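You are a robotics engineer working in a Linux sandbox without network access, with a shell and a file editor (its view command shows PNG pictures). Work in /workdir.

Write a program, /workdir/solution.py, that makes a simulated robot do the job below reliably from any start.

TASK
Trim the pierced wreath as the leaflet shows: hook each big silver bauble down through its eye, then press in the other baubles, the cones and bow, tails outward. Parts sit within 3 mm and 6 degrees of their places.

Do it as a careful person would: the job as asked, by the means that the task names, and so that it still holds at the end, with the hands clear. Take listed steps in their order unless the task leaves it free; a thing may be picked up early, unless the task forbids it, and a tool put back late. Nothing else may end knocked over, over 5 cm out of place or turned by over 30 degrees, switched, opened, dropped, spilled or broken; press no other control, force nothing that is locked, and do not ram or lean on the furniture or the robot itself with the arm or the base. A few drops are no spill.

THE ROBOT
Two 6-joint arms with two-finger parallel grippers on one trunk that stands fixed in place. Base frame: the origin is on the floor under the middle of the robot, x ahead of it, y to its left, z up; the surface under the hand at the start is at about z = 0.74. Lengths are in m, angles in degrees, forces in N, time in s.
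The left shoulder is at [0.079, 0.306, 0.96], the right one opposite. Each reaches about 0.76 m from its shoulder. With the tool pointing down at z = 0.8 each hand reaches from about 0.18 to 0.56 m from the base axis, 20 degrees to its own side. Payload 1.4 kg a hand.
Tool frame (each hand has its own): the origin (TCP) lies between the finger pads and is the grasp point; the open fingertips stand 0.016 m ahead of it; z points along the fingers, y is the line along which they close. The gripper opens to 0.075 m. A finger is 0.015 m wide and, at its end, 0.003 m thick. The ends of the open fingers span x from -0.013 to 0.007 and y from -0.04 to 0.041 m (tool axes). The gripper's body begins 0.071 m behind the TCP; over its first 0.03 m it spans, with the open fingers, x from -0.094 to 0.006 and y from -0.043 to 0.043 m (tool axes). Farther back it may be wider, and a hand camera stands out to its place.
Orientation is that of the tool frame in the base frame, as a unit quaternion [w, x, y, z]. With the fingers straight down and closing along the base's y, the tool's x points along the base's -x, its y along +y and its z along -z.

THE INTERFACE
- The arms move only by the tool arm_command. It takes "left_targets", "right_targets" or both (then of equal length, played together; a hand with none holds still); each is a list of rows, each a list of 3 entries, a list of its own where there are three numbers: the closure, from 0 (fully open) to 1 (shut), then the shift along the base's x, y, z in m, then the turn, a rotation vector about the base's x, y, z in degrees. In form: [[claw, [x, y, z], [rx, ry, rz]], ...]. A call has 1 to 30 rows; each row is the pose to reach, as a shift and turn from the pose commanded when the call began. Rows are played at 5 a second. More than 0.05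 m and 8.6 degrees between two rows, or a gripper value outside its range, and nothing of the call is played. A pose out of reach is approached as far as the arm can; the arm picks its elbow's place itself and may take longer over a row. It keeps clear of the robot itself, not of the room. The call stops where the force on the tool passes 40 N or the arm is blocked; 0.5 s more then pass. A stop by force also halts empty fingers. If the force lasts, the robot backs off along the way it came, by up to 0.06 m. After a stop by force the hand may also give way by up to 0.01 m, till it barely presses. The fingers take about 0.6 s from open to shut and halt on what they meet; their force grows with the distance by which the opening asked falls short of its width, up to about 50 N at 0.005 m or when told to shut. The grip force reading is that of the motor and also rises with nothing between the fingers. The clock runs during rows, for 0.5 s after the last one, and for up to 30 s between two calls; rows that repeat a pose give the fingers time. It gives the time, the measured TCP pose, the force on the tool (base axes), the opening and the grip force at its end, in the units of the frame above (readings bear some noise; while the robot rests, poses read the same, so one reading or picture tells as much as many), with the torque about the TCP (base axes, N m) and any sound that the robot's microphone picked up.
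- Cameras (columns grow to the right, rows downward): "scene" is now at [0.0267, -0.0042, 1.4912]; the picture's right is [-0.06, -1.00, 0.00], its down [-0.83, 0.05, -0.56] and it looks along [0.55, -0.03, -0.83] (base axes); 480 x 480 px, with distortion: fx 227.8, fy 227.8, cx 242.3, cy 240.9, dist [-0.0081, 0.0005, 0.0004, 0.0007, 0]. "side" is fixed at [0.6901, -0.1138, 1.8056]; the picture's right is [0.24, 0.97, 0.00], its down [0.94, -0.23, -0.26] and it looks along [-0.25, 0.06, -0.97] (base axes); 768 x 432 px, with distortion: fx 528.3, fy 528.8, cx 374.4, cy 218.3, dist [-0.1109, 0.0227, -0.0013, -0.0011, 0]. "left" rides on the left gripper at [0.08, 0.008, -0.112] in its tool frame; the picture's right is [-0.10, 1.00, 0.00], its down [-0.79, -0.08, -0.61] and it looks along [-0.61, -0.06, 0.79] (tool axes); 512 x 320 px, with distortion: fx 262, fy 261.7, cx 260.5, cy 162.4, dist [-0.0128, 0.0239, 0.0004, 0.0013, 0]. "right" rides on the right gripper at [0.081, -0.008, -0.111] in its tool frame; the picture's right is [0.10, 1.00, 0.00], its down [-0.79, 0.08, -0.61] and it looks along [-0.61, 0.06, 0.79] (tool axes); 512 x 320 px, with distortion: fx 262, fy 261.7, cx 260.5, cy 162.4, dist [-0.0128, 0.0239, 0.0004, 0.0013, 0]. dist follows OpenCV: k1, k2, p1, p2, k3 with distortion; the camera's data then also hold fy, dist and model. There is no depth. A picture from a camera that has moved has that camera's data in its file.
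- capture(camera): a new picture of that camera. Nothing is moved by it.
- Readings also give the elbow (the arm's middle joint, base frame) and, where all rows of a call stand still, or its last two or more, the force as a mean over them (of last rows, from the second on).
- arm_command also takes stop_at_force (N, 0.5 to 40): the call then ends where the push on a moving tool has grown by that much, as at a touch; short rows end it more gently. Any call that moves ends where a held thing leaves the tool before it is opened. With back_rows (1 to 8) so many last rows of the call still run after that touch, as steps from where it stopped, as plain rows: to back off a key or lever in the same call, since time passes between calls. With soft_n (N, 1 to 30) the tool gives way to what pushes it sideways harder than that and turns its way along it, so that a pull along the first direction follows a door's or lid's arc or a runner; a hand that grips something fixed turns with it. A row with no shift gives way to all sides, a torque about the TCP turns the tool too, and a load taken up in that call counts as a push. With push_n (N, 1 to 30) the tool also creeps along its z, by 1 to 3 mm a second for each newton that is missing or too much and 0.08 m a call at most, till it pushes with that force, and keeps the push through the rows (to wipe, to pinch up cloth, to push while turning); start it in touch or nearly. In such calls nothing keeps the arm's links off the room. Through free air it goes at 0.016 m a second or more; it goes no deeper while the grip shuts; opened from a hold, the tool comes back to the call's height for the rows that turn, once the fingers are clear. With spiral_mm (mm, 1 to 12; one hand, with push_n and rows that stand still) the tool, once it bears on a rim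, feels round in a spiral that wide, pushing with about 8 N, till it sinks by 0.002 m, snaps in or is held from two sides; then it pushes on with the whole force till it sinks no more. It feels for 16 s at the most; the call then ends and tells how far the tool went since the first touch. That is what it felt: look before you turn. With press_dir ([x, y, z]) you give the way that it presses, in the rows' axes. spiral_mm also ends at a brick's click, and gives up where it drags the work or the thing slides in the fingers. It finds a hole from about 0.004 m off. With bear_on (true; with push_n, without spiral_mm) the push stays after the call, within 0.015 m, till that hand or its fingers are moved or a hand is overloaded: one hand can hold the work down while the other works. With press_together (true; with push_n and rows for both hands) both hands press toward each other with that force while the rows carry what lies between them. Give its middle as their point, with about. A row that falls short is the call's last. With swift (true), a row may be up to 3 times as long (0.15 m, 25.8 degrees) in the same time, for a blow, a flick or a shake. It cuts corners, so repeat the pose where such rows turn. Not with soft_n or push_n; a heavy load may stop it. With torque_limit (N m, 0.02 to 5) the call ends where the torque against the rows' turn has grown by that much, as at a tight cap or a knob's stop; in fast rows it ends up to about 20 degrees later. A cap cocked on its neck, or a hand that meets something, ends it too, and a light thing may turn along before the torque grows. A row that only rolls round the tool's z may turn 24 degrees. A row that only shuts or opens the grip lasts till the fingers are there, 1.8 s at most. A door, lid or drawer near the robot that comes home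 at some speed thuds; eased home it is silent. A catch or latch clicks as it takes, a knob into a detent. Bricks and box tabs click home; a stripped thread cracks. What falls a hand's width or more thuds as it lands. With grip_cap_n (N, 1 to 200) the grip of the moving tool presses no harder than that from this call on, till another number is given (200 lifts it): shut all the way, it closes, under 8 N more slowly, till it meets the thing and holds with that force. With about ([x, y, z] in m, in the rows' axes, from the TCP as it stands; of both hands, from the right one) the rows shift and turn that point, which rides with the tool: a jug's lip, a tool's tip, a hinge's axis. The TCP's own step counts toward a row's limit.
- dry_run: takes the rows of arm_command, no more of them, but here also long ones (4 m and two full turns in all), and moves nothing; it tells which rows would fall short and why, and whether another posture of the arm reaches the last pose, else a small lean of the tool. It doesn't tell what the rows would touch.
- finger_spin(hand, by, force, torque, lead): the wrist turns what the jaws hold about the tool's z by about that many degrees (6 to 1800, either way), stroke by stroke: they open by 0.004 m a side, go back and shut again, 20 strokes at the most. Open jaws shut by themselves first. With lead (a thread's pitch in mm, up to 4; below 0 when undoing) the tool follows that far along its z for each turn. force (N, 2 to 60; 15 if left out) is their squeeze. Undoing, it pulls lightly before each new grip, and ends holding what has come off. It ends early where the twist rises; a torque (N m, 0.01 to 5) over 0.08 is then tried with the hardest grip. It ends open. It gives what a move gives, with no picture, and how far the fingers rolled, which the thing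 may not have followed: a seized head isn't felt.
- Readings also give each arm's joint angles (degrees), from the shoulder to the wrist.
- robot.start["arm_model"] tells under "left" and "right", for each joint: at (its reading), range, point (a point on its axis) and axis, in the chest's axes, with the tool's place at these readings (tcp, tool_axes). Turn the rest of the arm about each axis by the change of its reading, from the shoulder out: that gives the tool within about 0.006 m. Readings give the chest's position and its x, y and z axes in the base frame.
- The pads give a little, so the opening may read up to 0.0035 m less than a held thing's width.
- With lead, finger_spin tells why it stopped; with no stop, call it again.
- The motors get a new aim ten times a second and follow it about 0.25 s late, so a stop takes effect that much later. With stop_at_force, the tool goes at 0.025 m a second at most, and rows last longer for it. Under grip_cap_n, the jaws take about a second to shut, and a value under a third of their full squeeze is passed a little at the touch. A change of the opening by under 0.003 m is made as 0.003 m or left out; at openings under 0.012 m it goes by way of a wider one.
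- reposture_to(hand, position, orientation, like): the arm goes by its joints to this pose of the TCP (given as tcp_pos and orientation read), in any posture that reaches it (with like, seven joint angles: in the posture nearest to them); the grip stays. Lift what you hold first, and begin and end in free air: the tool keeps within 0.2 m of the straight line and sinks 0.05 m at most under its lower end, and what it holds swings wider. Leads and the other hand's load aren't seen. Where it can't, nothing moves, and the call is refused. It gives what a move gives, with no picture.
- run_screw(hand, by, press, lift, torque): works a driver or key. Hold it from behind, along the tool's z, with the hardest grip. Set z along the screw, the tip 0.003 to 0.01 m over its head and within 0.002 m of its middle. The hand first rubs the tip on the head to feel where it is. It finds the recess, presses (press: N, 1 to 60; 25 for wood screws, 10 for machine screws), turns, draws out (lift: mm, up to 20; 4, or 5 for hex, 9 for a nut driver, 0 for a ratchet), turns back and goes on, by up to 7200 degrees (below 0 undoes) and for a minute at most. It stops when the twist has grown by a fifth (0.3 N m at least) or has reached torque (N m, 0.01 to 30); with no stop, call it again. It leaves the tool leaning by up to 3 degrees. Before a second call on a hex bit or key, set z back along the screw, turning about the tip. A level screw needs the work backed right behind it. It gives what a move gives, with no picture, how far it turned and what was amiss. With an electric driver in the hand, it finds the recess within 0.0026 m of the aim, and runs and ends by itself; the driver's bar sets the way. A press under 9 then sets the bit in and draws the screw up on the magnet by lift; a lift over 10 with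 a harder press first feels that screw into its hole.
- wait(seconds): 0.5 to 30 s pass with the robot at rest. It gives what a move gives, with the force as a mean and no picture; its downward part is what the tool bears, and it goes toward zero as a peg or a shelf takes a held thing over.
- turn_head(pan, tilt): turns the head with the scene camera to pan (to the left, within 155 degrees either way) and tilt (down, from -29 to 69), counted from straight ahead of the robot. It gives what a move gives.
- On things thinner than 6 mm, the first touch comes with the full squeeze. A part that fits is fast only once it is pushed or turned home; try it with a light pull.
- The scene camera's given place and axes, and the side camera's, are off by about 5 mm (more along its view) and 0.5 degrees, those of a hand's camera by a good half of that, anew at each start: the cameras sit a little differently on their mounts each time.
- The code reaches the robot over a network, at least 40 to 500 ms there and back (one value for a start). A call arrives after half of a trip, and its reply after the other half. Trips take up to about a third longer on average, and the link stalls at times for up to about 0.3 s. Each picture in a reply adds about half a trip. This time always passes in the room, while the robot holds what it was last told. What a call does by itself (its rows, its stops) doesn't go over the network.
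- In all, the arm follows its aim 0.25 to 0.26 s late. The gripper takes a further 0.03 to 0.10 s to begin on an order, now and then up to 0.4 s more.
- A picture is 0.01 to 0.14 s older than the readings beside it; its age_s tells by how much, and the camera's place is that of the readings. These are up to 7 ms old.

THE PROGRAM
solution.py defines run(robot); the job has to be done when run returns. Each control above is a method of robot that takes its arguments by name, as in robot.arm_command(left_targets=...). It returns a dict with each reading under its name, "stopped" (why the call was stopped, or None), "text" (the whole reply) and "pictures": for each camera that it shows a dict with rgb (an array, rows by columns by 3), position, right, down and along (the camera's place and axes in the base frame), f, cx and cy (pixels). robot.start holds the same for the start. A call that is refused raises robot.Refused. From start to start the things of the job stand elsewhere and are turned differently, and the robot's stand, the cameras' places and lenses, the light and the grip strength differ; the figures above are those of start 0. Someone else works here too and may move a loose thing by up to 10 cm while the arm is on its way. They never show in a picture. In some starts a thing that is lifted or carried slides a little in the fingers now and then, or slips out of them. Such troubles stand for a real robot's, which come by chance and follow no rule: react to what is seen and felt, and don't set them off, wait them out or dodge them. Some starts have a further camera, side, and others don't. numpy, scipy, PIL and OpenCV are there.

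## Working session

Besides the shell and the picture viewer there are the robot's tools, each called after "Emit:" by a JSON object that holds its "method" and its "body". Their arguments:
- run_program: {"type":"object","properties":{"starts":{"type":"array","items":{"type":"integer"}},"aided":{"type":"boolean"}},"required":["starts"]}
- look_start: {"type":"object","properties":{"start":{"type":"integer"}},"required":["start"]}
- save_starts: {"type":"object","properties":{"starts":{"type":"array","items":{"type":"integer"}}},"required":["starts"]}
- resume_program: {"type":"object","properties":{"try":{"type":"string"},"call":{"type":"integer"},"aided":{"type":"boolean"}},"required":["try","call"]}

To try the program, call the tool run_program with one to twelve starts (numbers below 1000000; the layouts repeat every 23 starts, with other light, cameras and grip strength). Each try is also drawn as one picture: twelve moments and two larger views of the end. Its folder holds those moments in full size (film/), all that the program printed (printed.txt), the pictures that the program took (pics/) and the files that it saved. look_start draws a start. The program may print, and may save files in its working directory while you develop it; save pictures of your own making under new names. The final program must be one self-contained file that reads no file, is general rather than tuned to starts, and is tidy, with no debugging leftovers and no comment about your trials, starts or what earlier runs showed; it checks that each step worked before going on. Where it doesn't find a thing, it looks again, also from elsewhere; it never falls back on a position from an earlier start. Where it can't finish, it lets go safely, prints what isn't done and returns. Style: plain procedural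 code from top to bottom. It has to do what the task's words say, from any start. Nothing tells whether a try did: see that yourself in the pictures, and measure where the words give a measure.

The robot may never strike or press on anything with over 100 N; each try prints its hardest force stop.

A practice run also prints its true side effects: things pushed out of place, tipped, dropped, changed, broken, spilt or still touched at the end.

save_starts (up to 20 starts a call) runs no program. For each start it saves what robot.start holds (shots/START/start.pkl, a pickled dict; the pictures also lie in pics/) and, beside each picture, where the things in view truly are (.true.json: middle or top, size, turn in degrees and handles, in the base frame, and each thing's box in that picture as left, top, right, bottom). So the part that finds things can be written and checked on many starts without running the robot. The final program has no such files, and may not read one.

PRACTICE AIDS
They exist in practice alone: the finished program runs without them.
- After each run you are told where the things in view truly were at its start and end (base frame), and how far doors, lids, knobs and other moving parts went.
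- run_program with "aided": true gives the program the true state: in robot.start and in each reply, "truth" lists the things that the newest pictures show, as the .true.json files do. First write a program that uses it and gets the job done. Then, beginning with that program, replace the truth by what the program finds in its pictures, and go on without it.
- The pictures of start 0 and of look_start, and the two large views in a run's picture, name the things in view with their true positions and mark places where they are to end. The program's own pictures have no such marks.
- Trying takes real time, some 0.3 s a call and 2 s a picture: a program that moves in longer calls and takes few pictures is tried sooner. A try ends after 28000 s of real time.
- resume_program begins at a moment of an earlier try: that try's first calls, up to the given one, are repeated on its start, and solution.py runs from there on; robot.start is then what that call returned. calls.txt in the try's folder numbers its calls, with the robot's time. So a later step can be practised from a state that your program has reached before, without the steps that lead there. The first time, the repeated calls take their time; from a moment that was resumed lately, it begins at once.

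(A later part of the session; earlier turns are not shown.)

```bash
cd /workdir && cat src/h_plan.py
```

```text
# ---------------------------------------------------------------- planning grips

TIP, TIP_HALF = 16 * MM, 7.2 * MM
PLAY, RELEASE = 4.5 * MM, 2 * MM
APPROACH, STANDOFF = 0.045, 0.06
# How high each part's origin lies over the wreath's top when it is home, and how it lies on the table.
SEATS = {"silver": [0, 0, 22.2], "hook": [9, 0, 15.3], "red": [0, 0, 20.3], "gold": [0, 0, 20.3], "cone": [0, 0, 15.5],
         "bow": [8, 0, 10]}
LYING = {"silver": [], "hook": [turn(0, 90 * DEG), turn(0, -90 * DEG)], "red": [turn(1, 58 * DEG)],
         "gold": [turn(1, 58 * DEG)], "cone": [turn(1, 90 * DEG)], "bow": [turn(1, 26 * DEG)]}
HOOK_HEADING = 120 * DEG
PINCH_COST = 0.0
ROUND = ("red", "gold", "cone")
# Heights over its seat at which a part may be let go, to be pressed home afterwards, and what that costs.
LIFTS = {"hook": [(7 * MM, 1), (13 * MM, 1.5)], "cone": [(9 * MM, 1)]}
# Where the fingertips press on each part, and how far apart, in mm.
POKES = {"hook": ([-1, 0, 6.15], 0), "cone": ([0, 0, 22.5], 9), "red": ([0, 0, 18.7], 16), "gold": ([0, 0, 19.3], 16),
         "bow": ([-8, 0, 7], 0)}


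def seat(kind, angle, spin):
    """The pose of a part that is home in the place at an angle of the wreath, turned by spin."""
    return world.wreath @ pose(polar(HOLE_CIRCLE, angle * DEG)) @ turn(2, spin) @ pose(np.array(SEATS[kind]) * MM)


def goals(place, any_heading=False):
    """The poses in which a part may end in its place."""
    kind, angle = PLACES[place]
    if any_heading or kind in ROUND:
        return seat(kind, angle, np.arange(24) * 15 * DEG)
    if kind == "silver":
        return seat(kind, angle, heading(polar(1, PLACES[place + 3][1] * DEG) - polar(1, angle * DEG)))[None]
    return seat(kind, angle, HOOK_HEADING if kind == "hook" else angle * DEG)[None]


def nearest_goal(part, place, any_heading=False):
    """The pose at home that is nearest to a part's."""
    spun = any_heading or part.kind in ROUND
    R = world.wreath[:3, :3].T @ part.pose[:3, :3]
    return seat(part.kind, PLACES[place][1], np.arctan2(R[1, 0] - R[0, 1], R[0, 0] + R[1, 1])) if spun else goals(place)[0]


def pinches(frames, width, depth, up=None, cost=0.0):
    """Grips that close along the y axes of frames, with the fingertips reaching by depth past their origins."""
    count = len(frames)
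    G = frames @ turn(1, any_angles(count)) @ turn(2, np.pi * random.integers(2, size=count))
    rise = np.tile(-UP, (count, 1)) if up is None else np.array(up) @ G[:, :3, :3]
    rise = rise * -np.sign(rise[:, 2:])
    along = -TIP_HALF * np.clip(rise[:, 0] / 0.42, -1, 1)
    height = random.uniform(*depth, count) * MM - along * rise[:, 0] - TIP_HALF * np.abs(rise[:, 0])
    height -= (width / 2 + PLAY + 3 * MM) * np.abs(rise[:, 1])
    G = G @ pose(-(np.c_[along, np.zeros(count), np.full(count, TIP)] + rise * height[:, None]))
    return G, np.full(count, width), np.full(count, cost)


def at(count, centre, spins, other=None):
    """Upright frames at a point of a part, or between two, in mm, turned by angles from a range in degrees."""
    centres = random.uniform(centre, centre if other is None else other, (count, 3))
    return pose(centres * MM) @ turn(2, random.uniform(*spins, count) * DEG)


def sample_grips(shape):
    """Many tool poses in a part's frame at which it can be pinched, their widths and costs."""
    any_way, along, across, flat, count = (-180, 180), (0, 0), (90, 90), [0, 1, 0], 10000
    if shape.radius:
        sets = [pinches(pose(np.zeros(3), Rotation.random(5 * count, random).as_matrix()), 2 * shape.radius, (6, 11))]
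    elif shape.kind == "cone":
        sets = [pinches(at(4 * count, [0, 0, 0], any_way), 0.0265, (6, 10)),
                pinches(at(count, [0, 0, -25], any_way), 0.0042, (3, 4), cost=0.5)]
    elif shape.kind == "hook":
        sets = [pinches(at(count, [0, 0, -15], across, [0, 0, -11]), 0.0194, (3.6, 3.6), flat),
                pinches(at(count, [-9, 0, -30], across, [-9, 0, -22]), 0.0014, (3.6, 3.6), flat, PINCH_COST),
                pinches(at(count, [-1, 0, 1], along, [2, 0, 1]), 0.0079, (1.5, 4))]
    else:
        sets = [pinches(at(count, [-8, 0, 0], across), 0.0195, (2, 4), UP)]
    return (np.concatenate(column) for column in zip(*sets))


def useful_grips(part, goal):
    """Grips at which the fingers meet only what they are to hold, many of which suit where the part is or belongs.
    The bow may first be pinched askew; it then squares itself to the fingers."""
    poses, widths, costs = sample_grips(part.shape)
    askew = random.uniform(-15, 15, len(poses)) * (part.kind == "bow") * random.integers(2, size=len(poses))
    firsts = poses @ pose(TIP * UP) @ turn(0, askew * DEG) @ pose(-TIP * UP + np.abs(askew[:, None]) * UP * -0.07 * MM)
    chosen = [random.permutation(len(poses))[:2000]]
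    for rest, G in ((part.pose, firsts), (goal, poses)):
        chosen.append(random.permutation(reachable(part, rest[None], G)[2])[:500])
    g = np.unique(np.concatenate(chosen))
    for G, gap, room in ((poses, 0, -1.5 * MM), (firsts, 2 * PLAY, 0)):
        hand = placed(G[g], hand_spheres(widths[g] + gap))
        distance = distance_to_spheres(hand[..., :3].reshape(-1, 3), part.shape.spheres).reshape(len(g), -1)
        g = g[(distance - hand[..., 3]).min(1) > room]
    return Record(poses=poses[g], firsts=firsts[g], widths=widths[g], costs=costs[g] + np.abs(askew[g]) / 12,
                  rough=(part.kind == "hook") & (np.abs(poses[g, 1, 1]) < 0.9))


def support(points):
    """The height of the board or the table under each point, and how far the point is within that top's edge."""
    corners = np.array(list(itertools.product((-1, 1), (-1, 1), (0,))))
    things = [carry(world.boxes[name][0], corners * world.boxes[name][1]) for name in BOARDS]
    things += [part.pose[:3, 3] for part in world.parts if not part.holder]
    things.append(carry(world.wreath, polar(0.16, np.arange(12) * 30 * DEG)))
    hull = cv2.convexHull(np.vstack(things)[:, :2].astype(np.float32))
    heights = np.full(len(points), TABLE)
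    within = np.array([cv2.pointPolygonTest(hull, (float(x), float(y)), True) for x, y in points[:, :2]])
    for name in BOARDS:
        local = carry(inverse(world.boxes[name][0]), points)[:, :2]
        inside = (BOARDS[name][1] - np.abs(local)).min(1)
        hollow = norm(local[:, None] - DIMPLES).min(1) - BORES["silver"] if name == "left" else 1
        heights[inside > 0], within[inside > 0] = BOARD_TOP, np.minimum(inside, hollow)[inside > 0]
    return heights, within


def stations(part):
    """Poses in which a part can be set down to be taken anew: in a free place of the wreath, or lying."""
    kind, shape = part.kind, part.shape
    taken = np.array([other.pose[:3, 3] for other in world.parts if other is not part]).reshape(-1, 3)
    spins = np.arange(24) * 15 * DEG
    poses = [seat(kind, angle, spins + random.uniform()) for host, angle in PLACES if host == kind == "silver"
             and (norm(taken - carry(world.wreath, polar(HOLE_CIRCLE, angle * DEG)[None])) > 0.03).all()]
    if kind == "silver" and not part.holder:
        poses.append(pose(part.pose[:3, 3]) @ turn(2, spins))
    lyings = LYING[kind]
    if kind in ("red", "gold") and part.pose[2, 2] < 0:
        lyings = lyings + [turn(1, np.arccos(part.pose[2, 2]) - 45 * DEG)]
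    for lying in lyings:
        count = 3000
        T = turn(2, any_angles(count)) @ lying @ turn(2, any_angles(count) * (kind in ROUND))
        T[:, :2, 3] = world.wreath[:2, 3] + random.uniform([-0.25, -0.48], [0.2, 0.4], (count, 2))
        heights, within = support(T[:, :3, 3])
        ends = support(carry(T, shape.marks[:1])[:, 0])
        T[:, 2, 3] = heights - (carry(lying, shape.spheres[:, :3])[:, 2] - shape.spheres[:, 3]).min()
        T = T[(within > 0.004 + shape.core * (heights > TABLE)) & (ends[0] == heights) & (ends[1] > 0)]
        poses.append(T[room_of(placed(shifted(T, 0.015 * UP), shape.spheres), part, 0.02) > 0.0145][:200 // len(lyings)])
    return np.concatenate(poses + [np.zeros((0, 4, 4))])


def room_of(spheres, part, far):
    """How far each set of spheres keeps from everything but the table and the given part, up to about far."""
    distance = distance_to_room(spheres[..., :3].reshape(-1, 3), part_spheres(part), far + spheres[..., 3].max(initial=0))
    return (distance.reshape(spheres.shape[:-1]) - spheres[..., 3]).min(-1)


def strain(q):
    """The cost of working at the joint angles q: endless at the joints' limits."""
    room = joint_room(q)
    return np.where(room > 2 * DEG, np.maximum(1 - room / (14 * DEG), 0) ** 2, np.inf)


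def hand_room(hand, part, fingers, low):
    """How much room sets of the hand's spheres have; fingertips that reach low down may touch what the part lies on."""
    tips, body = hand[:, fingers] + np.multiply.outer(low, [0, 0, 0.006, 0])[:, None], hand[:, ~fingers] + [0, 0, 0, 0.004]
    return np.min([np.minimum((spheres[..., 2] - spheres[..., 3]).min(1) - TABLE, room_of(spheres, part, 0.006))
                   for spheres in (tips, body)], 0)


def lies_low(part, rests):
    return (part.kind == "hook") & (np.abs(rests[..., 2, 1]) > 0.9)


def crowding(arm, part, rests, grips, widths, play):
    """The further cost of grips for what the hand comes near, there and on its way in and out."""
    T, room, effort = rests @ grips, np.full(len(grips), 0.006), np.zeros(len(grips))
    for out, up in ((0, 0), (0.008, 0), (APPROACH, 0), (0.018, 0), (0.03, 0), (0, 0.02), (0, 0.045)):
        live = np.flatnonzero((room > 0.5 * MM) & np.isfinite(effort))
        if not len(live):
            break
        poses = shifted(T[live], up * way_up(T[live]) + out * way_out(T[live]))
        effort[live] = np.maximum(effort[live], strain(joints_for(arm, poses)))
        hand = placed(poses, hand_spheres(widths[live] + 2 * play[live] * (not up)))
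        room[live] = np.minimum(room[live], hand_room(hand, part, hand_spheres(0)[:, 2] > -0.04, lies_low(part, rests[live])))
        if out:
            own = placed(inverse(rests[live]), hand)
            distance = distance_to_spheres(own[..., :3].reshape(-1, 3), part.shape.spheres).reshape(len(live), -1)
            room[live] *= (distance - own[..., 3]).min(1) > -0.5 * MM
    return np.where(room > 0.5 * MM, 2 * (1 - room / 0.006) ** 2 + 0.5 * effort, np.inf)


HAND_CORNERS = np.vstack([BODY_POINTS[[0, 4, 25, 29, -2, -1]], np.array([[-96, 20, -51, 3], [-96, -20, -51, 3],
                                                                         [-30, 0, -10, 0]]) * MM])


def reachable(part, rests, grips):
    """The arms, rests and grips that go together by a quick check, and the cost of each such set."""
    corners = placed(grips, HAND_CORNERS)
    heights = np.einsum("ri,gci->rgc", rests[:, 2, :3], corners[..., :3]) + rests[:, 2, 3, None, None] - corners[..., 3]
    r, g = np.nonzero((heights.min(2) > TABLE) & (rests[:, 2, :3] @ grips[:, :3, 2].T < -0.4))
    tools = rests[r] @ grips[g]
    costs = np.array([strain(backward(arm, tools) - arm.errors[:6]) for arm in world.arms.values()])
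    some = np.flatnonzero(np.isfinite(costs).any(0))
    room = hand_room(placed(tools[some], HAND_CORNERS), part, HAND_CORNERS[:, 2] > -0.04, lies_low(part, rests[r[some]]))
    costs[:, some[room < 0.5 * MM]] = np.inf
    a, e = np.nonzero(np.isfinite(costs))
    return a, r[e], g[e], costs[a, e] + 1 + 0.6 * (1 + tools[e, 2, 2]) + random.uniform(0, 0.05, len(e))


def meetings(arm):
    """Tool poses low over the middle of the table, at which an arm can offer a part to the other."""
    T = pose(random.uniform([0.26, -0.2, 0.84], [0.52, 0.2, 0.98], (30000, 3))) @ downward(30000, 85 * DEG)
    return T[strain(backward(arm, T)) < 0.5]


def distance_to_fingers(points, gap):
    """How far points in the tool frame are from the fingers at an opening."""
    x, y, z = np.moveaxis(points, -1, 0)
    y, front, thickness = np.abs(y) - gap / 2, np.interp(z, FINGER_Z, FINGER_FRONT), np.interp(z, FINGER_Z, FINGER_THICKNESS)
    outside = [np.maximum(0.7 * (front - x), x - FINGER_BACK), np.maximum(-y, y - thickness), z - TIP]
    return norm(np.maximum(np.stack(outside, -1), 0))


def room_between(relative, given, taken):
    """How much room two hands leave each other on a part. The taking one is at the poses relative to the giving one,
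    and the two hold the part by the given and taken widths."""
    bodies = placed(relative, BODY_POINTS)
    distance = distance_to_spheres(bodies[..., :3].reshape(-1, 3), BODY_POINTS).reshape(len(bodies), -1)
    rooms = [(distance - bodies[..., 3]).min(1) - 0.015]
    for gaps in ((given, taken), (given, taken + 2 * PLAY), (given + 2 * RELEASE, taken)):
        for T, (own, other) in ((relative, gaps), (inverse(relative), gaps[::-1])):
            hand = placed(T, hand_spheres(other))
            rooms.append((distance_to_fingers(hand[..., :3], own[:, None]) - 1.5 * hand[..., 3]).min(1))
    return np.min(rooms, 0)


# A part's way is sought in a graph. Its nodes are each arm's grips and then the poses in which the part may rest:
# first where it is, then where it may end. On an edge it is taken, put down or passed from hand to hand.
EDGE = np.dtype([("tail", int), ("head", int), ("cost", float), ("lift", float), ("checked", bool)])


def add_edges(graph, tails, heads, costs, lift=0.0):
    edges = np.zeros(len(costs), EDGE)
    edges["tail"], edges["head"], edges["cost"], edges["lift"] = tails, heads, costs, lift
    graph.edges = np.concatenate([graph.edges, edges])


def add_rests(graph, which, taking, putting, lift=0.0, toll=0.0):
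    """Add the edges on which the part is taken from some of its rests, or put there."""
    grips = graph.grips.poses if putting else graph.grips.firsts
    for some in np.array_split(which, len(which) // 25 + 1):
        a, r, g, costs = reachable(graph.part, shifted(graph.rests[some], lift * UP), grips)
        hands, rests = a * graph.size + g, 2 * graph.size + some[r]
        if taking:
            add_edges(graph, rests, hands, costs + graph.grips.costs[g])
        if putting:
            add_edges(graph, hands, rests, costs + toll + 3 * graph.grips.rough[g] * np.isin(rests, graph.goals), lift)


def add_passes(graph):
    """Add edges on which the part is passed on, from grips that are easy to come by to grips that lead on well."""
    edges, size, graph.meetings = graph.edges, graph.size, [meetings(arm)[:300] for arm in world.arms.values()]
    hands, outer = np.minimum(edges["tail"], edges["head"]), is_outer(graph)
    for group in itertools.product((hands < size, hands >= size), (edges["tail"] == hands, edges["head"] == hands)):
        check_edges(graph, random.permutation(np.flatnonzero(outer & group[0] & group[1] & ~edges["checked"]))[:250])
    behind, ahead = (cost[:2 * size].reshape(2, size) for cost in costs_to_ends(graph, edges[edges["checked"] | ~outer]))
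    for a in (0, 1):
        orders = [np.argsort(cost)[:np.isfinite(cost).sum()] for cost in (behind[a], ahead[1 - a])]
        given, taken = (np.r_[order[:50], random.permutation(order[50:])[:40]] for order in orders)
        cosines = np.einsum("aik,bik->kab", graph.grips.poses[given, :3, :3], graph.grips.poses[taken, :3, :3])
        i, j = np.nonzero((np.abs(cosines[1]) < 0.6) & (np.abs(cosines[2]) < 0.55))
        add_edges(graph, a * size + given[i], (1 - a) * size + taken[j], 1.2 + 3 * graph.grips.rough[taken[j]] + cosines[2, i, j] ** 2)


def is_outer(graph):
    """Which edges take the part from where it is or put it where it may end."""
    rests = np.maximum(graph.edges["tail"], graph.edges["head"]) - 2 * graph.size
    return (rests >= 0) & (rests <= len(graph.goals))


def check_edges(graph, which):
    """Add to the costs of edges for what the hands come near."""
    edges, grips, size = graph.edges[which], graph.grips, graph.size
    hands, rests = np.minimum(edges["tail"], edges["head"]), np.maximum(edges["tail"], edges["head"]) - 2 * size
    taking, g = edges["head"] == hands, hands % size
    for a, arm in enumerate(world.arms.values()):
        if (own := (rests >= 0) & (hands // size == a)).any():
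            poses = np.where(taking[own, None, None], grips.firsts[g[own]], grips.poses[g[own]])
            edges["cost"][own] += crowding(arm, graph.part, shifted(graph.rests[rests[own]], edges["lift"][own, None] * UP),
                                           poses, grips.widths[g[own]], np.where(taking[own], PLAY, RELEASE))
        if (own := (rests < 0) & (edges["tail"] // size == a)).any():
            given, taken = edges["tail"][own] % size, edges["head"][own] % size
            relative = inverse(grips.poses[given]) @ grips.poses[taken]
            room = room_between(relative, grips.widths[given], grips.widths[taken])
            reached = (strain(backward(other_arm(arm), graph.meetings[a] @ relative[:, None])) < 0.5).mean(1)
            costs = 3 * np.maximum(1 - room / 0.008, 0) ** 2 + np.maximum(1 - reached / 0.06, 0)
            edges["cost"][own] += np.where((room > 3 * MM) & (reached > 0.015), costs, np.inf)
    edges["checked"] = True
    graph.edges[which] = edges


def costs_to_ends(graph, edges):
    """The cost of the cheapest way from the start to each node, and from each node to a goal, in eight steps at most."""
    behind, ahead = np.full((2, 2 * graph.size + len(graph.rests)), np.inf)
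    behind[graph.start], ahead[graph.goals] = 0, 0
    tails, heads, costs = (np.ascontiguousarray(edges[key]) for key in ("tail", "head", "cost"))
    for _ in range(8):
        np.minimum.at(behind, heads, behind[tails] + costs)
        np.minimum.at(ahead, tails, ahead[heads] + costs)
    return behind, ahead


def cheapest(graph):
    """The edges of the cheapest way through the graph. Only those of the most promising ways are checked for room."""
    edges = graph.edges
    for _ in range(100):
        behind, ahead = costs_to_ends(graph, edges)
        through = behind[edges["tail"]] + edges["cost"] + ahead[edges["head"]]
        best = through < ahead[graph.start] + 1e-6
        if edges["checked"][best].all():
            return edges[best][np.unique(behind[edges["tail"][best]], return_index=True)[1]]
        urgency = np.where(edges["checked"], np.inf, through - 0.7 * is_outer(graph) - 100 * best)
        batch = np.argsort(urgency)[:120]
        check_edges(graph, batch[np.isfinite(urgency[batch])])
    return edges[:0]


def plan(part, ends):
    """The cheapest way to bring a part to one of the poses ends: the grip in which it is carried first,
    and the rest or the other hand's grip to which that leads. None if there is no way."""
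    arms, grips = list(world.arms.values()), useful_grips(part, ends[0])
    rests, size = np.concatenate([part.pose[None], ends, stations(part)]), len(grips.poses)
    graph = Record(part=part, grips=grips, rests=rests, size=size, start=2 * size, edges=np.zeros(0, EDGE),
                   goals=2 * size + 1 + np.arange(len(ends)))
    if part.holder:
        grips.poses[0] = grips.firsts[0] = inverse(part.in_hand)
        grips.widths[0], graph.start = part.width, size * (part.holder is arms[1])
    else:
        add_rests(graph, np.array([0]), True, False)
    for lift, toll in [(0, 0), *LIFTS.get(part.kind, ())]:
        add_rests(graph, 1 + np.arange(len(ends)), False, True, lift, toll)
    way = cheapest(graph)
    for enough, by_stations in ((3.4, False), (4.4, True)):
        if not len(way) or way["cost"].sum() > enough - bool(part.holder):
            if by_stations:
                add_rests(graph, np.arange(1 + len(ends), len(rests)), True, True)
            add_passes(graph)
            way = cheapest(graph)
    print("  plan cost %.2f" % way["cost"].sum(), "edges", len(graph.edges), "legs", [(("LR"[e["head"] // size], round(grips.widths[e["head"] % size] * 1e3)) if e["head"] < 2 * size else ("put", round(e["lift"] * 1e3))) + ((round(np.arccos(-(rests[max(e["head"], e["tail"]) - 2 * size] @ grips.poses[min(e["head"], e["tail"]) % size])[2, 2]) / DEG),) if max(e["head"], e["tail"]) >= 2 * size else ("pass",)) + (round(float(e["cost"]), 1),) for e in way])  #D
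    if not len(way):
        print("  no plan", "at start", np.isfinite(graph.edges["cost"][graph.edges["tail"] == graph.start]).sum(), "at goal", np.isfinite(graph.edges["cost"][np.isin(graph.edges["head"], graph.goals)]).sum())  #D
        return None

    def grip_at(node):
        return Record(arm=arms[node // size], grip=grips.firsts[node % size], squared=grips.poses[node % size],
                      width=grips.widths[node % size])

    edge = way[0 if part.holder else 1]
    leg = grip_at(edge["tail"])
    leg.taker = grip_at(edge["head"]) if edge["head"] < 2 * size else None
    leg.rest, leg.lift, leg.home = rests[max(edge["head"] - 2 * size, 0)], edge["lift"], edge["head"] in graph.goals
    return leg


def plan_meeting(part, taker):
    """Joint angles at which a held part can be taken over by the other hand."""
    giver, T = part.holder, meetings(part.holder)
    arms = [giver, giver, taker.arm, taker.arm]
    tools = [tool @ pose(-out * UP) for tool in (T, T @ part.in_hand @ taker.grip) for out in (0, STANDOFF)]
    q = np.array([joints_for(arm, tool) for arm, tool in zip(arms, tools)])
    costs = strain(q).sum(0) + 4 * T[:, 2, 3] + 0.1 * np.nan_to_num(joint_distance(giver.q, q[0]))
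    for i in np.argsort(costs)[:min(np.isfinite(costs).sum(), 200)]:
        bodies = [arm_spheres(arm, angles, 0.04) for arm, angles in zip(arms, q[:, i])]
        spheres, links = np.vstack(bodies), len(LINK_POINTS)
        apart = min((distance_to_spheres(one[:, :3], other[:links]) - one[:, 3]).min()
                    for one, other in ((bodies[0], bodies[2]), (bodies[2], bodies[0])))
        if min(room_of(spheres, part, 0.03), (spheres[:, 2] - spheres[:, 3]).min() - TABLE, apart - 0.02) > 0.025:
            return q[0, i]
    raise Trouble(f"there is no room to pass the {part.kind} part on")


def plan_poke(part, rest):
    """The best way to press on the top of a part with the fingertips, down to a rest."""
    top, gap = POKES[part.kind]
    pokes, widths, _ = pinches(at(3000, top, (-180, 180)), gap * MM, (0, 0), UP)
    arms, (a, _, g, costs) = list(world.arms.values()), reachable(part, rest[None], pokes)
    costs += 3 * (1 + pokes[g, 2, 2])
    for i, arm in enumerate(arms):
        own = a == i
        costs[own] += crowding(arm, part, rest[None][0 * g[own]], pokes[g[own]], widths[g[own]], 0 * g[own])
    if not np.isfinite(costs).any():
        raise Trouble(f"there is no room to press on the {part.kind} part")
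    return Record(arm=arms[a[costs.argmin()]], grip=pokes[g[costs.argmin()]], width=gap * MM)


def ease(part, shifts):
    """How easy a part is to grip once it is shifted: near an arm, with room around it and safely on the table."""
    centres = part.pose[:3, 3] + shifts
    far = np.min([norm((centres - arm.shoulder)[:, :2]) for arm in world.arms.values()], 0)
    room = sum(np.minimum(room_of(placed(pose(centres), np.array([sphere])), part, 0.05), 0.05)
               for sphere in ([0, 0, 0.005, 0], [0, 0, 0.08, 0.01]))
    return room - 2 * np.maximum(far - 0.48, 0) + np.minimum(support(centres)[1], 0) * 0.3


def plan_stroke(part):
    """A stroke of the fingertips that pushes or draws a lying part to where it is easier to grip."""
    own, centre, count = placed(part.pose, part.shape.spheres), part.pose[:3, 3], 30000
    shifts = polar(np.array([[0.02], [0.035], [0.055], [0.08]]), np.arange(36) * 10 * DEG).reshape(-1, 3)
    passing = shifted(part.pose, np.linspace(0, shifts, 9))
    room = room_of(placed(passing.reshape(-1, 4, 4), part.shape.spheres), part, 0.01).reshape(9, -1)
    gains = (ease(part, shifts) - ease(part, 0 * shifts)) * (room.min(0) > np.minimum(room[0], 0.003) - MM)
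    if gains.max() < 0.004:
        raise Trouble(f"there is no better spot for the {part.kind} part")
    s = random.choice(np.flatnonzero(gains > 0.25 * gains.max()), count)
    ways, gap = unit(shifts[s]), 0.013 * (part.kind in ("red", "gold"))
    T = turn(2, any_angles(count)) @ turn(1, np.pi - random.uniform(0, 68, count) * DEG) @ turn(2, any_angles(count))
    tips = hand_spheres(gap)[hand_spheres(0)[:, 2] > -0.025]
    ground, top = (own[:, 2] - own[:, 3]).min(), (own[:, 2] + own[:, 3]).max()
    heights = ground + (top - ground) * random.uniform(0.1, 0.7, count) * (part.kind != "hook")
    lowest = carry(T, tips[tips[:, 2] == TIP, :3])
    T[:, :3, 3] = np.c_[centre[:2] - lowest[..., :2].mean(1), heights - lowest[..., 2].min(1)]
    best = (-np.inf, None)
    for arm in world.arms.values():
        k = np.flatnonzero(np.isfinite(strain(joints_for(arm, shifted(T, -0.012 * ways)))))[:2500]
        k = k[hand_room(placed(T[k], HAND_CORNERS), part, HAND_CORNERS[:, 2] > -0.04, k < 0) > 0][:600]
        if not len(k):
            continue
        offsets = (own[:, :3] - carry(T[k], tips[:, :3])[:, :, None]).reshape(len(k), -1, 3)
        radii, along = (tips[:, 3:] + own[:, 3] + MM).ravel(), (offsets * ways[k, None]).sum(-1)
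        chord = np.sqrt(np.maximum(radii ** 2 - (offsets ** 2).sum(-1) + along ** 2, 0))
        meets = np.where(chord > 0, along - chord, 1)
        square = ((chord / radii) * (meets < meets.min(1, keepdims=True) + 2 * MM)).max(1)
        starts = shifted(T[k], ways[k] * (meets.min(1, keepdims=True) - 3 * MM))
        costs = np.zeros(len(k))
        for share in (0, 0.33, 0.67, 1):
            rests = shifted(part.pose, shifts[s[k]] * share)
            costs = np.maximum(costs, crowding(arm, part, rests, inverse(part.pose) @ starts, np.full(len(k), gap), 0 * k))
        merits = np.where(square > 0.45, 3 * gains[s[k]] / gains.max() + 2 * square - costs - 12 * norm(shifts[s[k]]), -np.inf)
        i = merits.argmax()
        if merits[i] > best[0]:
            best = merits[i], Record(arm=arm, grip=inverse(part.pose) @ starts[i], width=gap, shift=shifts[s[k[i]]])
            print("  stroke", arm.name, "merit %.2f square %.2f cost %.2f tilt %.0f" % (merits[i], square[i], costs[i], np.arccos(-starts[i, 2, 2]) / DEG), shifts[s[k[i]]] * 1e3, (starts[i, :3, 3] + TIP * starts[i, :3, 2] - centre) * 1e3, np.isfinite(merits).sum())  #D
    if best[1] is None:
        raise Trouble(f"there is no way to move the {part.kind} part")
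    return best[1]
```

```bash
cd /workdir && cat src/i_carry.py
```

```text
# ---------------------------------------------------------------- taking and putting

FIRM_GRIP, LIGHT_GRIP = 35, 8
GIVE = {"hook": 2 * MM}
TURNS_IN_HAND = (0, 9, -9, 18, -18, 30, -30, 44, -44)


def approach(part, leg, gap):
    """Bring the open hand over a part and see from there just where it is; gives the correction to the wreath's frame."""
    arm, goal = leg.arm, part.pose @ leg.grip
    hover = joints_for(arm, shifted(goal, APPROACH * way_out(goal)))
    make_way(arm, hover)
    set_fingers(arm, gap)
    travel(arm, hover)
    view = look(arm)
    correction = register(view) if is_on_wreath(part.pose) else np.eye(4)
    fit = fit_part(part, [view], part.pose, spring([1.2 * MM, 1.2 * MM, 0.4 * MM], 0.7 * DEG), (6, 4, 3, 2))
    print("  before the grip", difference(fit.pose, part.pose) * np.repeat([1e3, 1 / DEG], 3), fit.met, fit.expected)  #D
    if fit.met.sum() < 0.35 * fit.expected.sum():
        raise Trouble(f"the {part.kind} part has moved")
    part.pose = settled(part.shape, fit.pose)
    return correction


def reach_in(arm, goal, way, low):
    """Bring the hand into a pose from the given way; where that is low, down till the fingertips touch."""
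    ready = short_of(arm, goal, PINCH, 0.022 * way)
    glide(arm, ready, PINCH, 0.008)
    steer(arm, ready, PINCH, 1.5 * MM, 5 * MM)
    near = on_arc(arm, goal, PINCH, 2.5 * MM) if low else goal
    glide(arm, near)
    steer(arm, near, PINCH, MM, 2 * MM)
    if low:
        sink(arm, goal, PINCH)
        bear(arm, -2.5 * UP, PINCH)
        relax(arm)
    dev_show(arm, "at grip %s" % (miss_at(arm, goal, PINCH) * np.repeat([1e3, 1 / DEG], 3)))  #D


def is_low(part, leg):
    """Whether the fingertips come down on what the part lies on."""
    return placed(part.pose @ leg.grip, hand_spheres(leg.width))[:, 2].min() - support(part.pose[None, :3, 3])[0][0] < 2 * MM


def is_askew(leg):
    return norm(difference(leg.grip, leg.squared)[3:]) > 3 * DEG


def back_off(arm, width, way):
    """Open the fingers a little beyond a width and draw them back along a way."""
    relax(arm)
    set_fingers(arm, max(arm.gap + 0.002, width) + 2 * RELEASE)
    start = tool_of(arm)
    glide(arm, short_of(arm, start, PINCH, 0.022 * way))
    glide(arm, shifted(start, APPROACH * way), PINCH, 0.008)


def close_on(part, leg, T, way, low):
    """Bring the fingers around a part at the pose T and shut them on it."""
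    arm = leg.arm
    reach_in(arm, T @ leg.grip, way, low)
    off = difference(inverse(tool_of(arm)) @ T, inverse(leg.grip))
    set_fingers(arm, 0, grip_cap_n=LIGHT_GRIP if is_askew(leg) else FIRM_GRIP)
    dev_show(arm, "closed on %.1f" % (leg.width * 1e3))  #D
    if not leg.width - GIVE.get(part.kind, 0.005) < arm.gap < leg.width + 0.003 + 0.002 * is_askew(leg):
        back_off(arm, leg.width + PLAY, way)
        raise Trouble(f"the {part.kind} part was not gripped as planned")
    part.holder, part.width, part.gap = arm, leg.width, arm.gap
    part.in_hand = nudged(inverse(leg.grip), off * [1, 0, not low, 0, 1, 0])


def take(part, leg):
    """Grip a part as planned; gives the correction from the arm's frame to the wreath's."""
    correction = approach(part, leg, leg.width + 2 * PLAY)
    T = inverse(correction) @ part.pose
    close_on(part, leg, T, way_out(T @ leg.grip), is_low(part, leg))
    return correction


def rake(part):
    """Push or draw a lying part with the fingertips to where it is easier to grip."""
    leg = plan_stroke(part)
    approach(part, leg, leg.width)
    start, low, way = part.pose @ leg.grip, is_low(part, leg), unit(leg.shift)
    reach_in(leg.arm, start, way_out(start), low)
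    for share in (0.34, 0.67, 1):
        glide(leg.arm, shifted(start, share * (leg.shift + 4 * MM * way) - low * MM * UP), PINCH, 0.004)
    part.pose, end = shifted(part.pose, leg.shift), tool_of(leg.arm)
    dev_show(leg.arm, "raked")  #D
    glide(leg.arm, shifted(end, 0.01 * way_up(end) - 0.003 * way))
    glide(leg.arm, shifted(end, APPROACH * way_up(end)), PINCH, 0.008)


def has_slipped(part):
    """Whether the fingers have closed further on a held part: it may then hang in them any way, or be gone."""
    return abs(part.holder.gap - part.gap) > 0.001 + 0.05 * part.gap


def check_grip(part):
    if has_slipped(part):
        raise Trouble(f"the {part.kind} part has slipped in the fingers")


def set_upright(part):
    """Right a gripped part that leans in a hole: if it were pulled so, it would jam and take the hole along."""
    arm = part.holder
    pivot = carry(part.in_hand, part.shape.marks[:1] + 0.01 * UP)[0]
    lean = np.cross((tool_of(arm) @ part.in_hand)[:3, 2], UP)
    if norm(lean) > 1.5 * DEG:
        goal = nudged(tool_of(arm) @ pose(pivot), np.r_[MM * UP, lean]) @ pose(-pivot)
        glide(arm, goal, pivot)
        steer(arm, goal, pivot, MM, 3 * MM)


def lift(part, leg):
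    """Lift a gripped part; if it slips, or the wreath comes along with it, put it back."""
    arm, standing = part.holder, part.kind != "silver" and part.pose[2, 2] > np.cos(15 * DEG)
    start, tip = tool_of(arm), carry(part.in_hand, part.shape.marks[:1])[0] if standing else PINCH
    try:
        if standing:
            set_upright(part)
        upright = tool_of(arm)
        if standing and (depth := depth_of(part, part.pose)):
            glide(arm, shifted(upright, (depth + 0.004) * UP), tip, 0.003)
            register(look(arm))
        glide(arm, shifted(upright, 0.04 * way_up(upright)), tip, 0.004 if standing else 0.007)
        if is_askew(leg):
            set_fingers(arm, 0, grip_cap_n=FIRM_GRIP)
            part.gap, part.in_hand = max(arm.gap, part.width - 0.002), inverse(leg.squared)
        check_grip(part)
    except Trouble:
        glide(arm, shifted(start, 0.002 * UP), tip)
        let_go(part)
        raise
    part.presses, part.snapped = 0, False


def clear_of_hand(arm, eyes, points):
    """Whether the line of sight from each eye through each point passes the arm's gripper with a margin."""
    frame = inverse(tool_of(arm))
    eyes, points = carry(frame, eyes)[:, None], carry(frame, points)
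    clear = np.ones((len(eyes), len(points)), bool)
    for piece in gripper_pieces(arm.gap) + BODY_PIECES:
        faces = np.unique(ConvexHull(piece).equations.round(5), axis=0)
        slope = (points - eyes) @ faces[:, :3].T + 1e-12
        meets = (2.5 * MM - faces[:, 3] - eyes @ faces[:, :3].T) / slope
        clear &= np.where(slope < 0, meets, 0).max(-1) > np.where(slope > 0, meets, np.inf).min(-1)
    return clear


def plain_behind(eyes, points):
    """Whether each point shows against something else than the small balls along the wreath's rims."""
    sight = points - eyes[:, None]
    ground = points + sight * (WREATH_TOP - 0.003 - points[:, 2:]) / sight[..., 2:]
    aside = np.abs(norm(ground[..., :2] - world.wreath[:2, 3]) - HOLE_CIRCLE)
    return (aside < 0.023) | (aside > 0.06)


def watch(part, fit):
    """A picture of a held part's stem, leg or eye from the other hand, across the way in which its fit is doubtful."""
    holder, arm = part.holder, other_arm(part.holder)
    marks = carry(tool_of(holder) @ part.in_hand, np.linspace(part.shape.marks[0], part.shape.root, 6))
    q, cameras = standpoints(arm, marks[2], 0.14, 0.42, 72 * DEG)
    eyes, earlier = cameras[:, :3, 3], unit(np.array([view.pose[:3, 3] for view in part.views]) - marks[2])
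    sights, doubtful = unit(eyes - marks[2]), np.r_[np.linalg.eigh(tip_doubt(part, fit))[1][:, 1], 0]
    across = np.cross(doubtful, unit(marks[0] - marks[-1])) if part.kind != "silver" else UP
    shown = clear_of_hand(holder, eyes, marks) * (0.7 + 0.3 * plain_behind(eyes, marks))
    merit = (5 * np.abs(sights @ across) + 4 * np.minimum(norm(sights[:, None] - earlier).min(1), 0.5)
             - norm(eyes - marks[2]) / 0.07)
    best = safe_ones(arm, q, merit + 10 * shown.mean(1), 80)
    body = part.shape.spheres[part.shape.spheres[:, 3] > 0.01]
    covers = np.vstack([placed(tool_of(holder) @ part.in_hand, body)] + part_spheres())
    shown = [(shown[i] * in_sight(eyes[i], marks, covers)).mean() for i in best]
    return look_from_best(arm, q[best], merit[best] + 10 * np.array(shown))


def fit_in_hand(part, views, tool, angles):
    """The best fit of a held part, which may have slid in the fingers or turned about the line between them."""
    R, free = np.kron(np.eye(2), tool[:3, :3]), 8 * DEG if part.kind in ("red", "gold") or part.width < 0.005 else 2 * DEG
    stiffness = R @ spring([1.5 * MM, 0.4 * MM * views[0].slack, 1.5 * MM], [free, 5 * DEG, free]) @ R.T
    fits, merits = [], []
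    for angle in angles:
        turned = pose(PINCH) @ turn(1, angle * DEG) @ pose(-PINCH)
        fits.append(fit := fit_part(part, views, tool @ turned @ part.in_hand, stiffness))
        merits.append(merit_of(part.shape, fit) - abs(angle) / 5)
        if is_certain(part, fit) and angle == 0:
            break
    return fits[np.argmax(merits)]


def tip_doubt(part, fit):
    """The covariance of where a fit has the part's tip, as seen from above."""
    lever = np.c_[np.eye(3), np.cross(np.eye(3), fit.pose[:3, :3] @ part.shape.marks[0]).T][:2]
    return lever @ fit.covariance @ lever.T


def is_certain(part, fit):
    """Whether a fit has clearly met the part's stem, leg or eye, from sides enough to tell where its tip is."""
    telling = part.shape.importance == 1
    shares = [edges.met[telling[edges.pieces]].sum() / (telling[edges.pieces].sum() + 3) for edges in fit.matches]
    return sum(share > 0.5 for share in shares) >= 2 and np.linalg.eigvalsh(tip_doubt(part, fit))[1] < (1.1 * MM) ** 2


def accept_in_hand(part, fit, tool):
    """Go by a fit of a held part from now on; if that is poor, the part counts as slipped."""
    if share_met(fit) < 0.3:
        part.gap = OPENING
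        raise Trouble(f"the {part.kind} part is not seen in the fingers")
    part.in_hand = inverse(tool) @ fit.pose


def measure_in_hand(part, on_wreath):
    """See from both hands how a part sits in the fingers; gives the correction from the arm's frame to the wreath's."""
    arm = part.holder
    part.views = [look(arm)]
    correction = register(part.views[0]) if on_wreath else np.eye(4)
    tool = correction @ tool_of(arm)
    fit = fit_in_hand(part, part.views, tool, [0])
    for _ in range(3 if on_wreath else 1):
        try:
            part.views.append(view := watch(part, fit))
        except Trouble as trouble:
            print(trouble)
            continue
        view.slack = 2
        if on_wreath:
            register(view)
        fit = fit_in_hand(part, part.views, tool, TURNS_IN_HAND)
        print("  in hand", difference(inverse(tool) @ fit.pose, part.in_hand) * np.repeat([1e3, 1 / DEG], 3), fit.met, fit.expected, np.array([e.met[part.shape.importance[e.pieces] == 1].sum() for e in fit.matches]), "doubt", np.linalg.eigvalsh(tip_doubt(part, fit)) ** .5 * 1e3, dev_truth(part))  #D
        if is_certain(part, fit):
            break
    dev_mark("hand", part, fit.pose, tool)  #D
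    if on_wreath and not world.wreath_sure and not any(view.registered for view in part.views):
        raise WreathLost("the wreath is not made out")
    accept_in_hand(part, fit, tool)
    return correction


def depth_of(part, rest):
    """How far a part at rest reaches into the wreath."""
    spheres = placed(rest, part.shape.spheres)
    return max(WREATH_TOP - (spheres[:, 2] - spheres[:, 3]).min(), 0) * is_on_wreath(rest)


def spun_to_suit(part, rest):
    """A resting pose of a round part, spun about its axis so that the hand turns least."""
    if part.kind in ROUND:
        R = rest[:3, :3].T @ (tool_of(part.holder) @ part.in_hand)[:3, :3]
        return rest @ turn(2, np.arctan2(R[1, 0] - R[0, 1], R[0, 0] + R[1, 1]))
    return rest


def lower(part, rest, correction):
    """Bring a held part down to its rest; tells whether it went in."""
    arm, depth = part.holder, depth_of(part, rest)
    goal = inverse(correction) @ rest @ inverse(part.in_hand)
    tip = carry(part.in_hand, part.shape.marks[:1] * (part.kind != "silver"))[0]
    loose = part.kind == "silver" or not depth
    mouth = goal if loose else shifted(goal, (depth - MM) * UP)
    above = on_arc(arm, mouth, tip, 4.5 * MM)
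    ready = short_of(arm, above, tip, 0.008 * UP)
    glide(arm, ready, tip)
    steer(arm, ready, tip, 1.5 * MM, 4 * MM)
    glide(arm, above, tip)
    steer(arm, above, tip)
    dev_show(arm, "above %s" % (miss_at(arm, above, tip) * np.repeat([1e3, 1 / DEG], 3)))  #D
    stays = sink(arm, shifted(mouth, -3 * MM * UP * (not loose)), tip)
    dev_show(arm, "sunk %s stays %.1f" % (miss_at(arm, mouth, tip) * np.repeat([1e3, 1 / DEG], 3), stays * 1e3))  #D
    if loose:
        bear(arm, -3 * UP * (depth > 0), tip)
        dev_show(arm, "bears %s" % (miss_at(arm, goal, tip) * np.repeat([1e3, 1 / DEG], 3)))  #D
        return -miss_at(arm, goal, tip)[2] < 3 * MM
    for force in (2, 4, 7):
        if stays < 1.5 * MM:
            glide(arm, shifted(tool_of(arm), miss_at(arm, goal, tip)[2] * UP), tip, 0.003)
        bear(arm, -force * UP, tip)
        dev_show(arm, "bears %.1f %s" % (force, miss_at(arm, goal, tip) * np.repeat([1e3, 1 / DEG], 3)))  #D
        stays = -miss_at(arm, mouth, tip)[2] + 3 * MM
        if norm(miss_at(arm, goal, tip)[:2]) > 6 * MM:
            return False
        if -miss_at(arm, goal, tip)[2] < 0.45 * depth:
            return True
    return False


def press(part, arm, point):
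    """Press down harder and harder till something snaps home."""
    for force in (8, 14, 20, 26, 32):
        if "snap" not in world.heard and not part.snapped:
            bear(arm, -force * UP, point)
            dev_show(arm, "press %d" % force)  #D
    relax(arm)
    part.presses += 1


def has_snapped(part, place):
    """Whether a part was heard to snap home; it then counts as placed, unless it is to be turned a certain way."""
    part.snapped |= "snap" in world.heard
    if part.snapped and part.kind != "bow":
        part.place = place
    return part.snapped


def let_go(part):
    arm = part.holder
    part.pose, part.holder = tool_of(arm) @ part.in_hand, None
    back_off(arm, part.width, way_out(tool_of(arm)))


def hand_over(part, taker):
    """Pass a held part to the other hand, which takes it as planned."""
    giver, arm, width = part.holder, taker.arm, part.width
    meeting = plan_meeting(part, taker)
    make_way(giver, meeting)
    travel(giver, meeting)
    check_grip(part)
    tool = tool_of(giver)
    set_fingers(arm, taker.width + 2 * PLAY)
    travel(arm, joints_for(arm, tool @ part.in_hand @ taker.grip @ pose(-STANDOFF * UP)))
    part.views = [look(giver), look(arm)]
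    part.views[1].slack = 4
    fit = fit_in_hand(part, part.views, tool, TURNS_IN_HAND)
    print("  to pass", difference(inverse(tool) @ fit.pose, part.in_hand) * np.repeat([1e3, 1 / DEG], 3), fit.met, fit.expected, np.array(fit.slips).ravel(), dev_truth(part))  #D
    dev_mark("pass", part, fit.pose, tool)  #D
    accept_in_hand(part, fit, tool)
    if room_between((part.in_hand @ taker.grip)[None], np.array([width]), np.array([taker.width]))[0] < MM:
        raise Trouble(f"the {part.kind} part has moved in the fingers")
    part.views[1].slack = 0.3
    T = fit_part(part, part.views[1:], fit.pose, spring(1.5 * MM, 0.3 * DEG), (6, 4, 3, 2)).pose
    close_on(part, taker, T, -(T @ taker.grip)[:3, 2], False)
    back_off(giver, width, -tool[:3, 2])


def check_eye(hook, place):
    """Make sure in the pictures of a held hook that the eye of the bauble in a place still lies over the hole."""
    fit = fit_part(part_at(place), hook.views, goals(place)[0], spring(MM, [3 * DEG, 3 * DEG, 10 * DEG]))
    off = carry(fit.pose, SHAPES["silver"].marks)[0] - carry(goals(place)[0], SHAPES["silver"].marks)[0]
    print("  eye", off * 1e3, fit.met, fit.expected)  #D
    if fit.expected[1:].sum() > 30 and (fit.met[1:].sum() < 0.2 * fit.expected[1:].sum() or norm(off) > 4 * MM):
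        if not part_at(place).doubted:
            part_at(place).doubted, part_at(place).place = True, None
            set_down(hook)
            raise Trouble("the silver bauble's eye is not over the hole")


def put(part, leg, place, ends):
    """Carry a held part to its next rest on the way to one of the poses ends, and leave it there."""
    arm = part.holder
    for _ in range(4):
        if leg.taker:
            return hand_over(part, leg.taker)
        depth = depth_of(part, leg.rest)
        hover = joints_for(arm, shifted(leg.rest, (depth + 0.016) * UP) @ inverse(part.in_hand))
        make_way(arm, hover)
        travel(arm, hover)
        check_grip(part)
        correction = measure_in_hand(part, depth > 0)
        leg.rest = spun_to_suit(part, leg.rest)
        if norm(difference(inverse(correction) @ leg.rest, tool_of(arm) @ part.in_hand)[3:]) < 5 * DEG:
            break
        leg = plan(part, ends) or leg
    else:
        raise Trouble(f"the {part.kind} part keeps turning in the fingers")
    if leg.home and part.kind == "hook":
        check_eye(part, place - 3)
    world.heard = ""
    if not lower(part, shifted(leg.rest, leg.lift * UP), correction):
        relax(arm)
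        glide(arm, shifted(tool_of(arm), 0.016 * UP))
        raise Trouble(f"the {part.kind} part does not go in")
    if leg.home and not leg.lift and part.kind != "silver":
        press(part, arm, carry(part.in_hand, part.shape.marks[:1])[0])
    home = leg.home and has_snapped(part, place)
    print("  left at", difference(correction @ tool_of(arm) @ part.in_hand, leg.rest) * np.repeat([1e3, 1 / DEG], 3))  #D
    let_go(part)
    part.pose, part.failures = shifted(leg.rest, leg.lift * UP * (leg.home and not home)), 0


def turn_home(part, leg, place, correction):
    """Turn a gripped part that already stands in its place till it is as it should be, and press it home."""
    arm, pivot = part.holder, carry(part.in_hand, part.shape.marks[:1] * [1, 1, 0.5] * (part.kind != "silver"))[0]
    goal = inverse(correction) @ spun_to_suit(part, leg.rest) @ inverse(part.in_hand)
    level = shifted(goal, (MM - miss_at(arm, goal, pivot)[2]) * UP)
    world.heard = ""
    glide(arm, level, pivot)
    steer(arm, level, pivot, MM, 3 * MM)
    dev_show(arm, "turned %s" % (miss_at(arm, goal, pivot) * np.repeat([1e3, 1 / DEG], 3)))  #D
    bear(arm, -3 * UP, pivot)
    if part.kind != "silver":
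        press(part, arm, pivot)
        has_snapped(part, place)
    let_go(part)
    part.pose = leg.rest


def set_down(part):
    """Leave a held part on a free spot of the table, however it is held."""
    arm, count = part.holder, 3000
    T = turn(2, any_angles(count)) @ tool_of(arm)
    T[:, :2, 3] = world.wreath[:2, 3] + random.uniform([-0.2, -0.4], [0.15, 0.3], (count, 2))
    spheres = placed(T, np.vstack([hand_spheres(arm.gap + 0.008), load_spheres(arm)]))
    drop = (spheres[..., 2] - spheres[..., 3]).min(1) - TABLE - 0.003
    T[:, 2, 3], spheres[..., 2] = T[:, 2, 3] - drop, spheres[..., 2] - drop[:, None]
    heights, within = support((T @ part.in_hand)[:, :3, 3])
    hover = joints_for(arm, shifted(T, APPROACH * UP))
    merit = np.minimum(room_of(spheres, part, 0.02), within / 3) - (heights > TABLE)
    best = np.argmax(merit - strain(joints_for(arm, T)) / 100 - strain(hover) / 100)
    make_way(arm, hover[best])
    travel(arm, hover[best])
    glide(arm, T[best])
    let_go(part)


def poke(part, place):
    """Press a part that stands in its place home with the fingertips."""
    rest = nearest_goal(part, place, True)
    leg = plan_poke(part, rest)
    arm, correction = leg.arm, approach(part, leg, leg.width)
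    T = inverse(correction) @ part.pose
    point = carry(inverse(leg.grip), np.array([POKES[part.kind][0]]) * MM)[0]
    goal = pose(carry(T @ leg.grip, point[None])[0], (rest @ leg.grip)[:3, :3]) @ pose(-point)
    near = on_arc(arm, goal, point, 3.5 * MM)
    ready = short_of(arm, near, point, 0.012 * UP)
    glide(arm, ready, point, 0.008)
    steer(arm, ready, point, 1.5 * MM, 4 * MM)
    glide(arm, near, point)
    steer(arm, near, point, MM, 2 * MM)
    world.heard = ""
    dev_show(arm, "poke from %s" % (miss_at(arm, goal, point) * np.repeat([1e3, 1 / DEG], 3)))  #D
    sink(arm, goal, point)
    bear(arm, -3 * UP, point)
    press(part, arm, point)
    if has_snapped(part, place):
        part.pose = rest
    glide(arm, shifted(tool_of(arm), 0.015 * UP))
    glide(arm, shifted(goal, APPROACH * UP), PINCH, 0.008)
```

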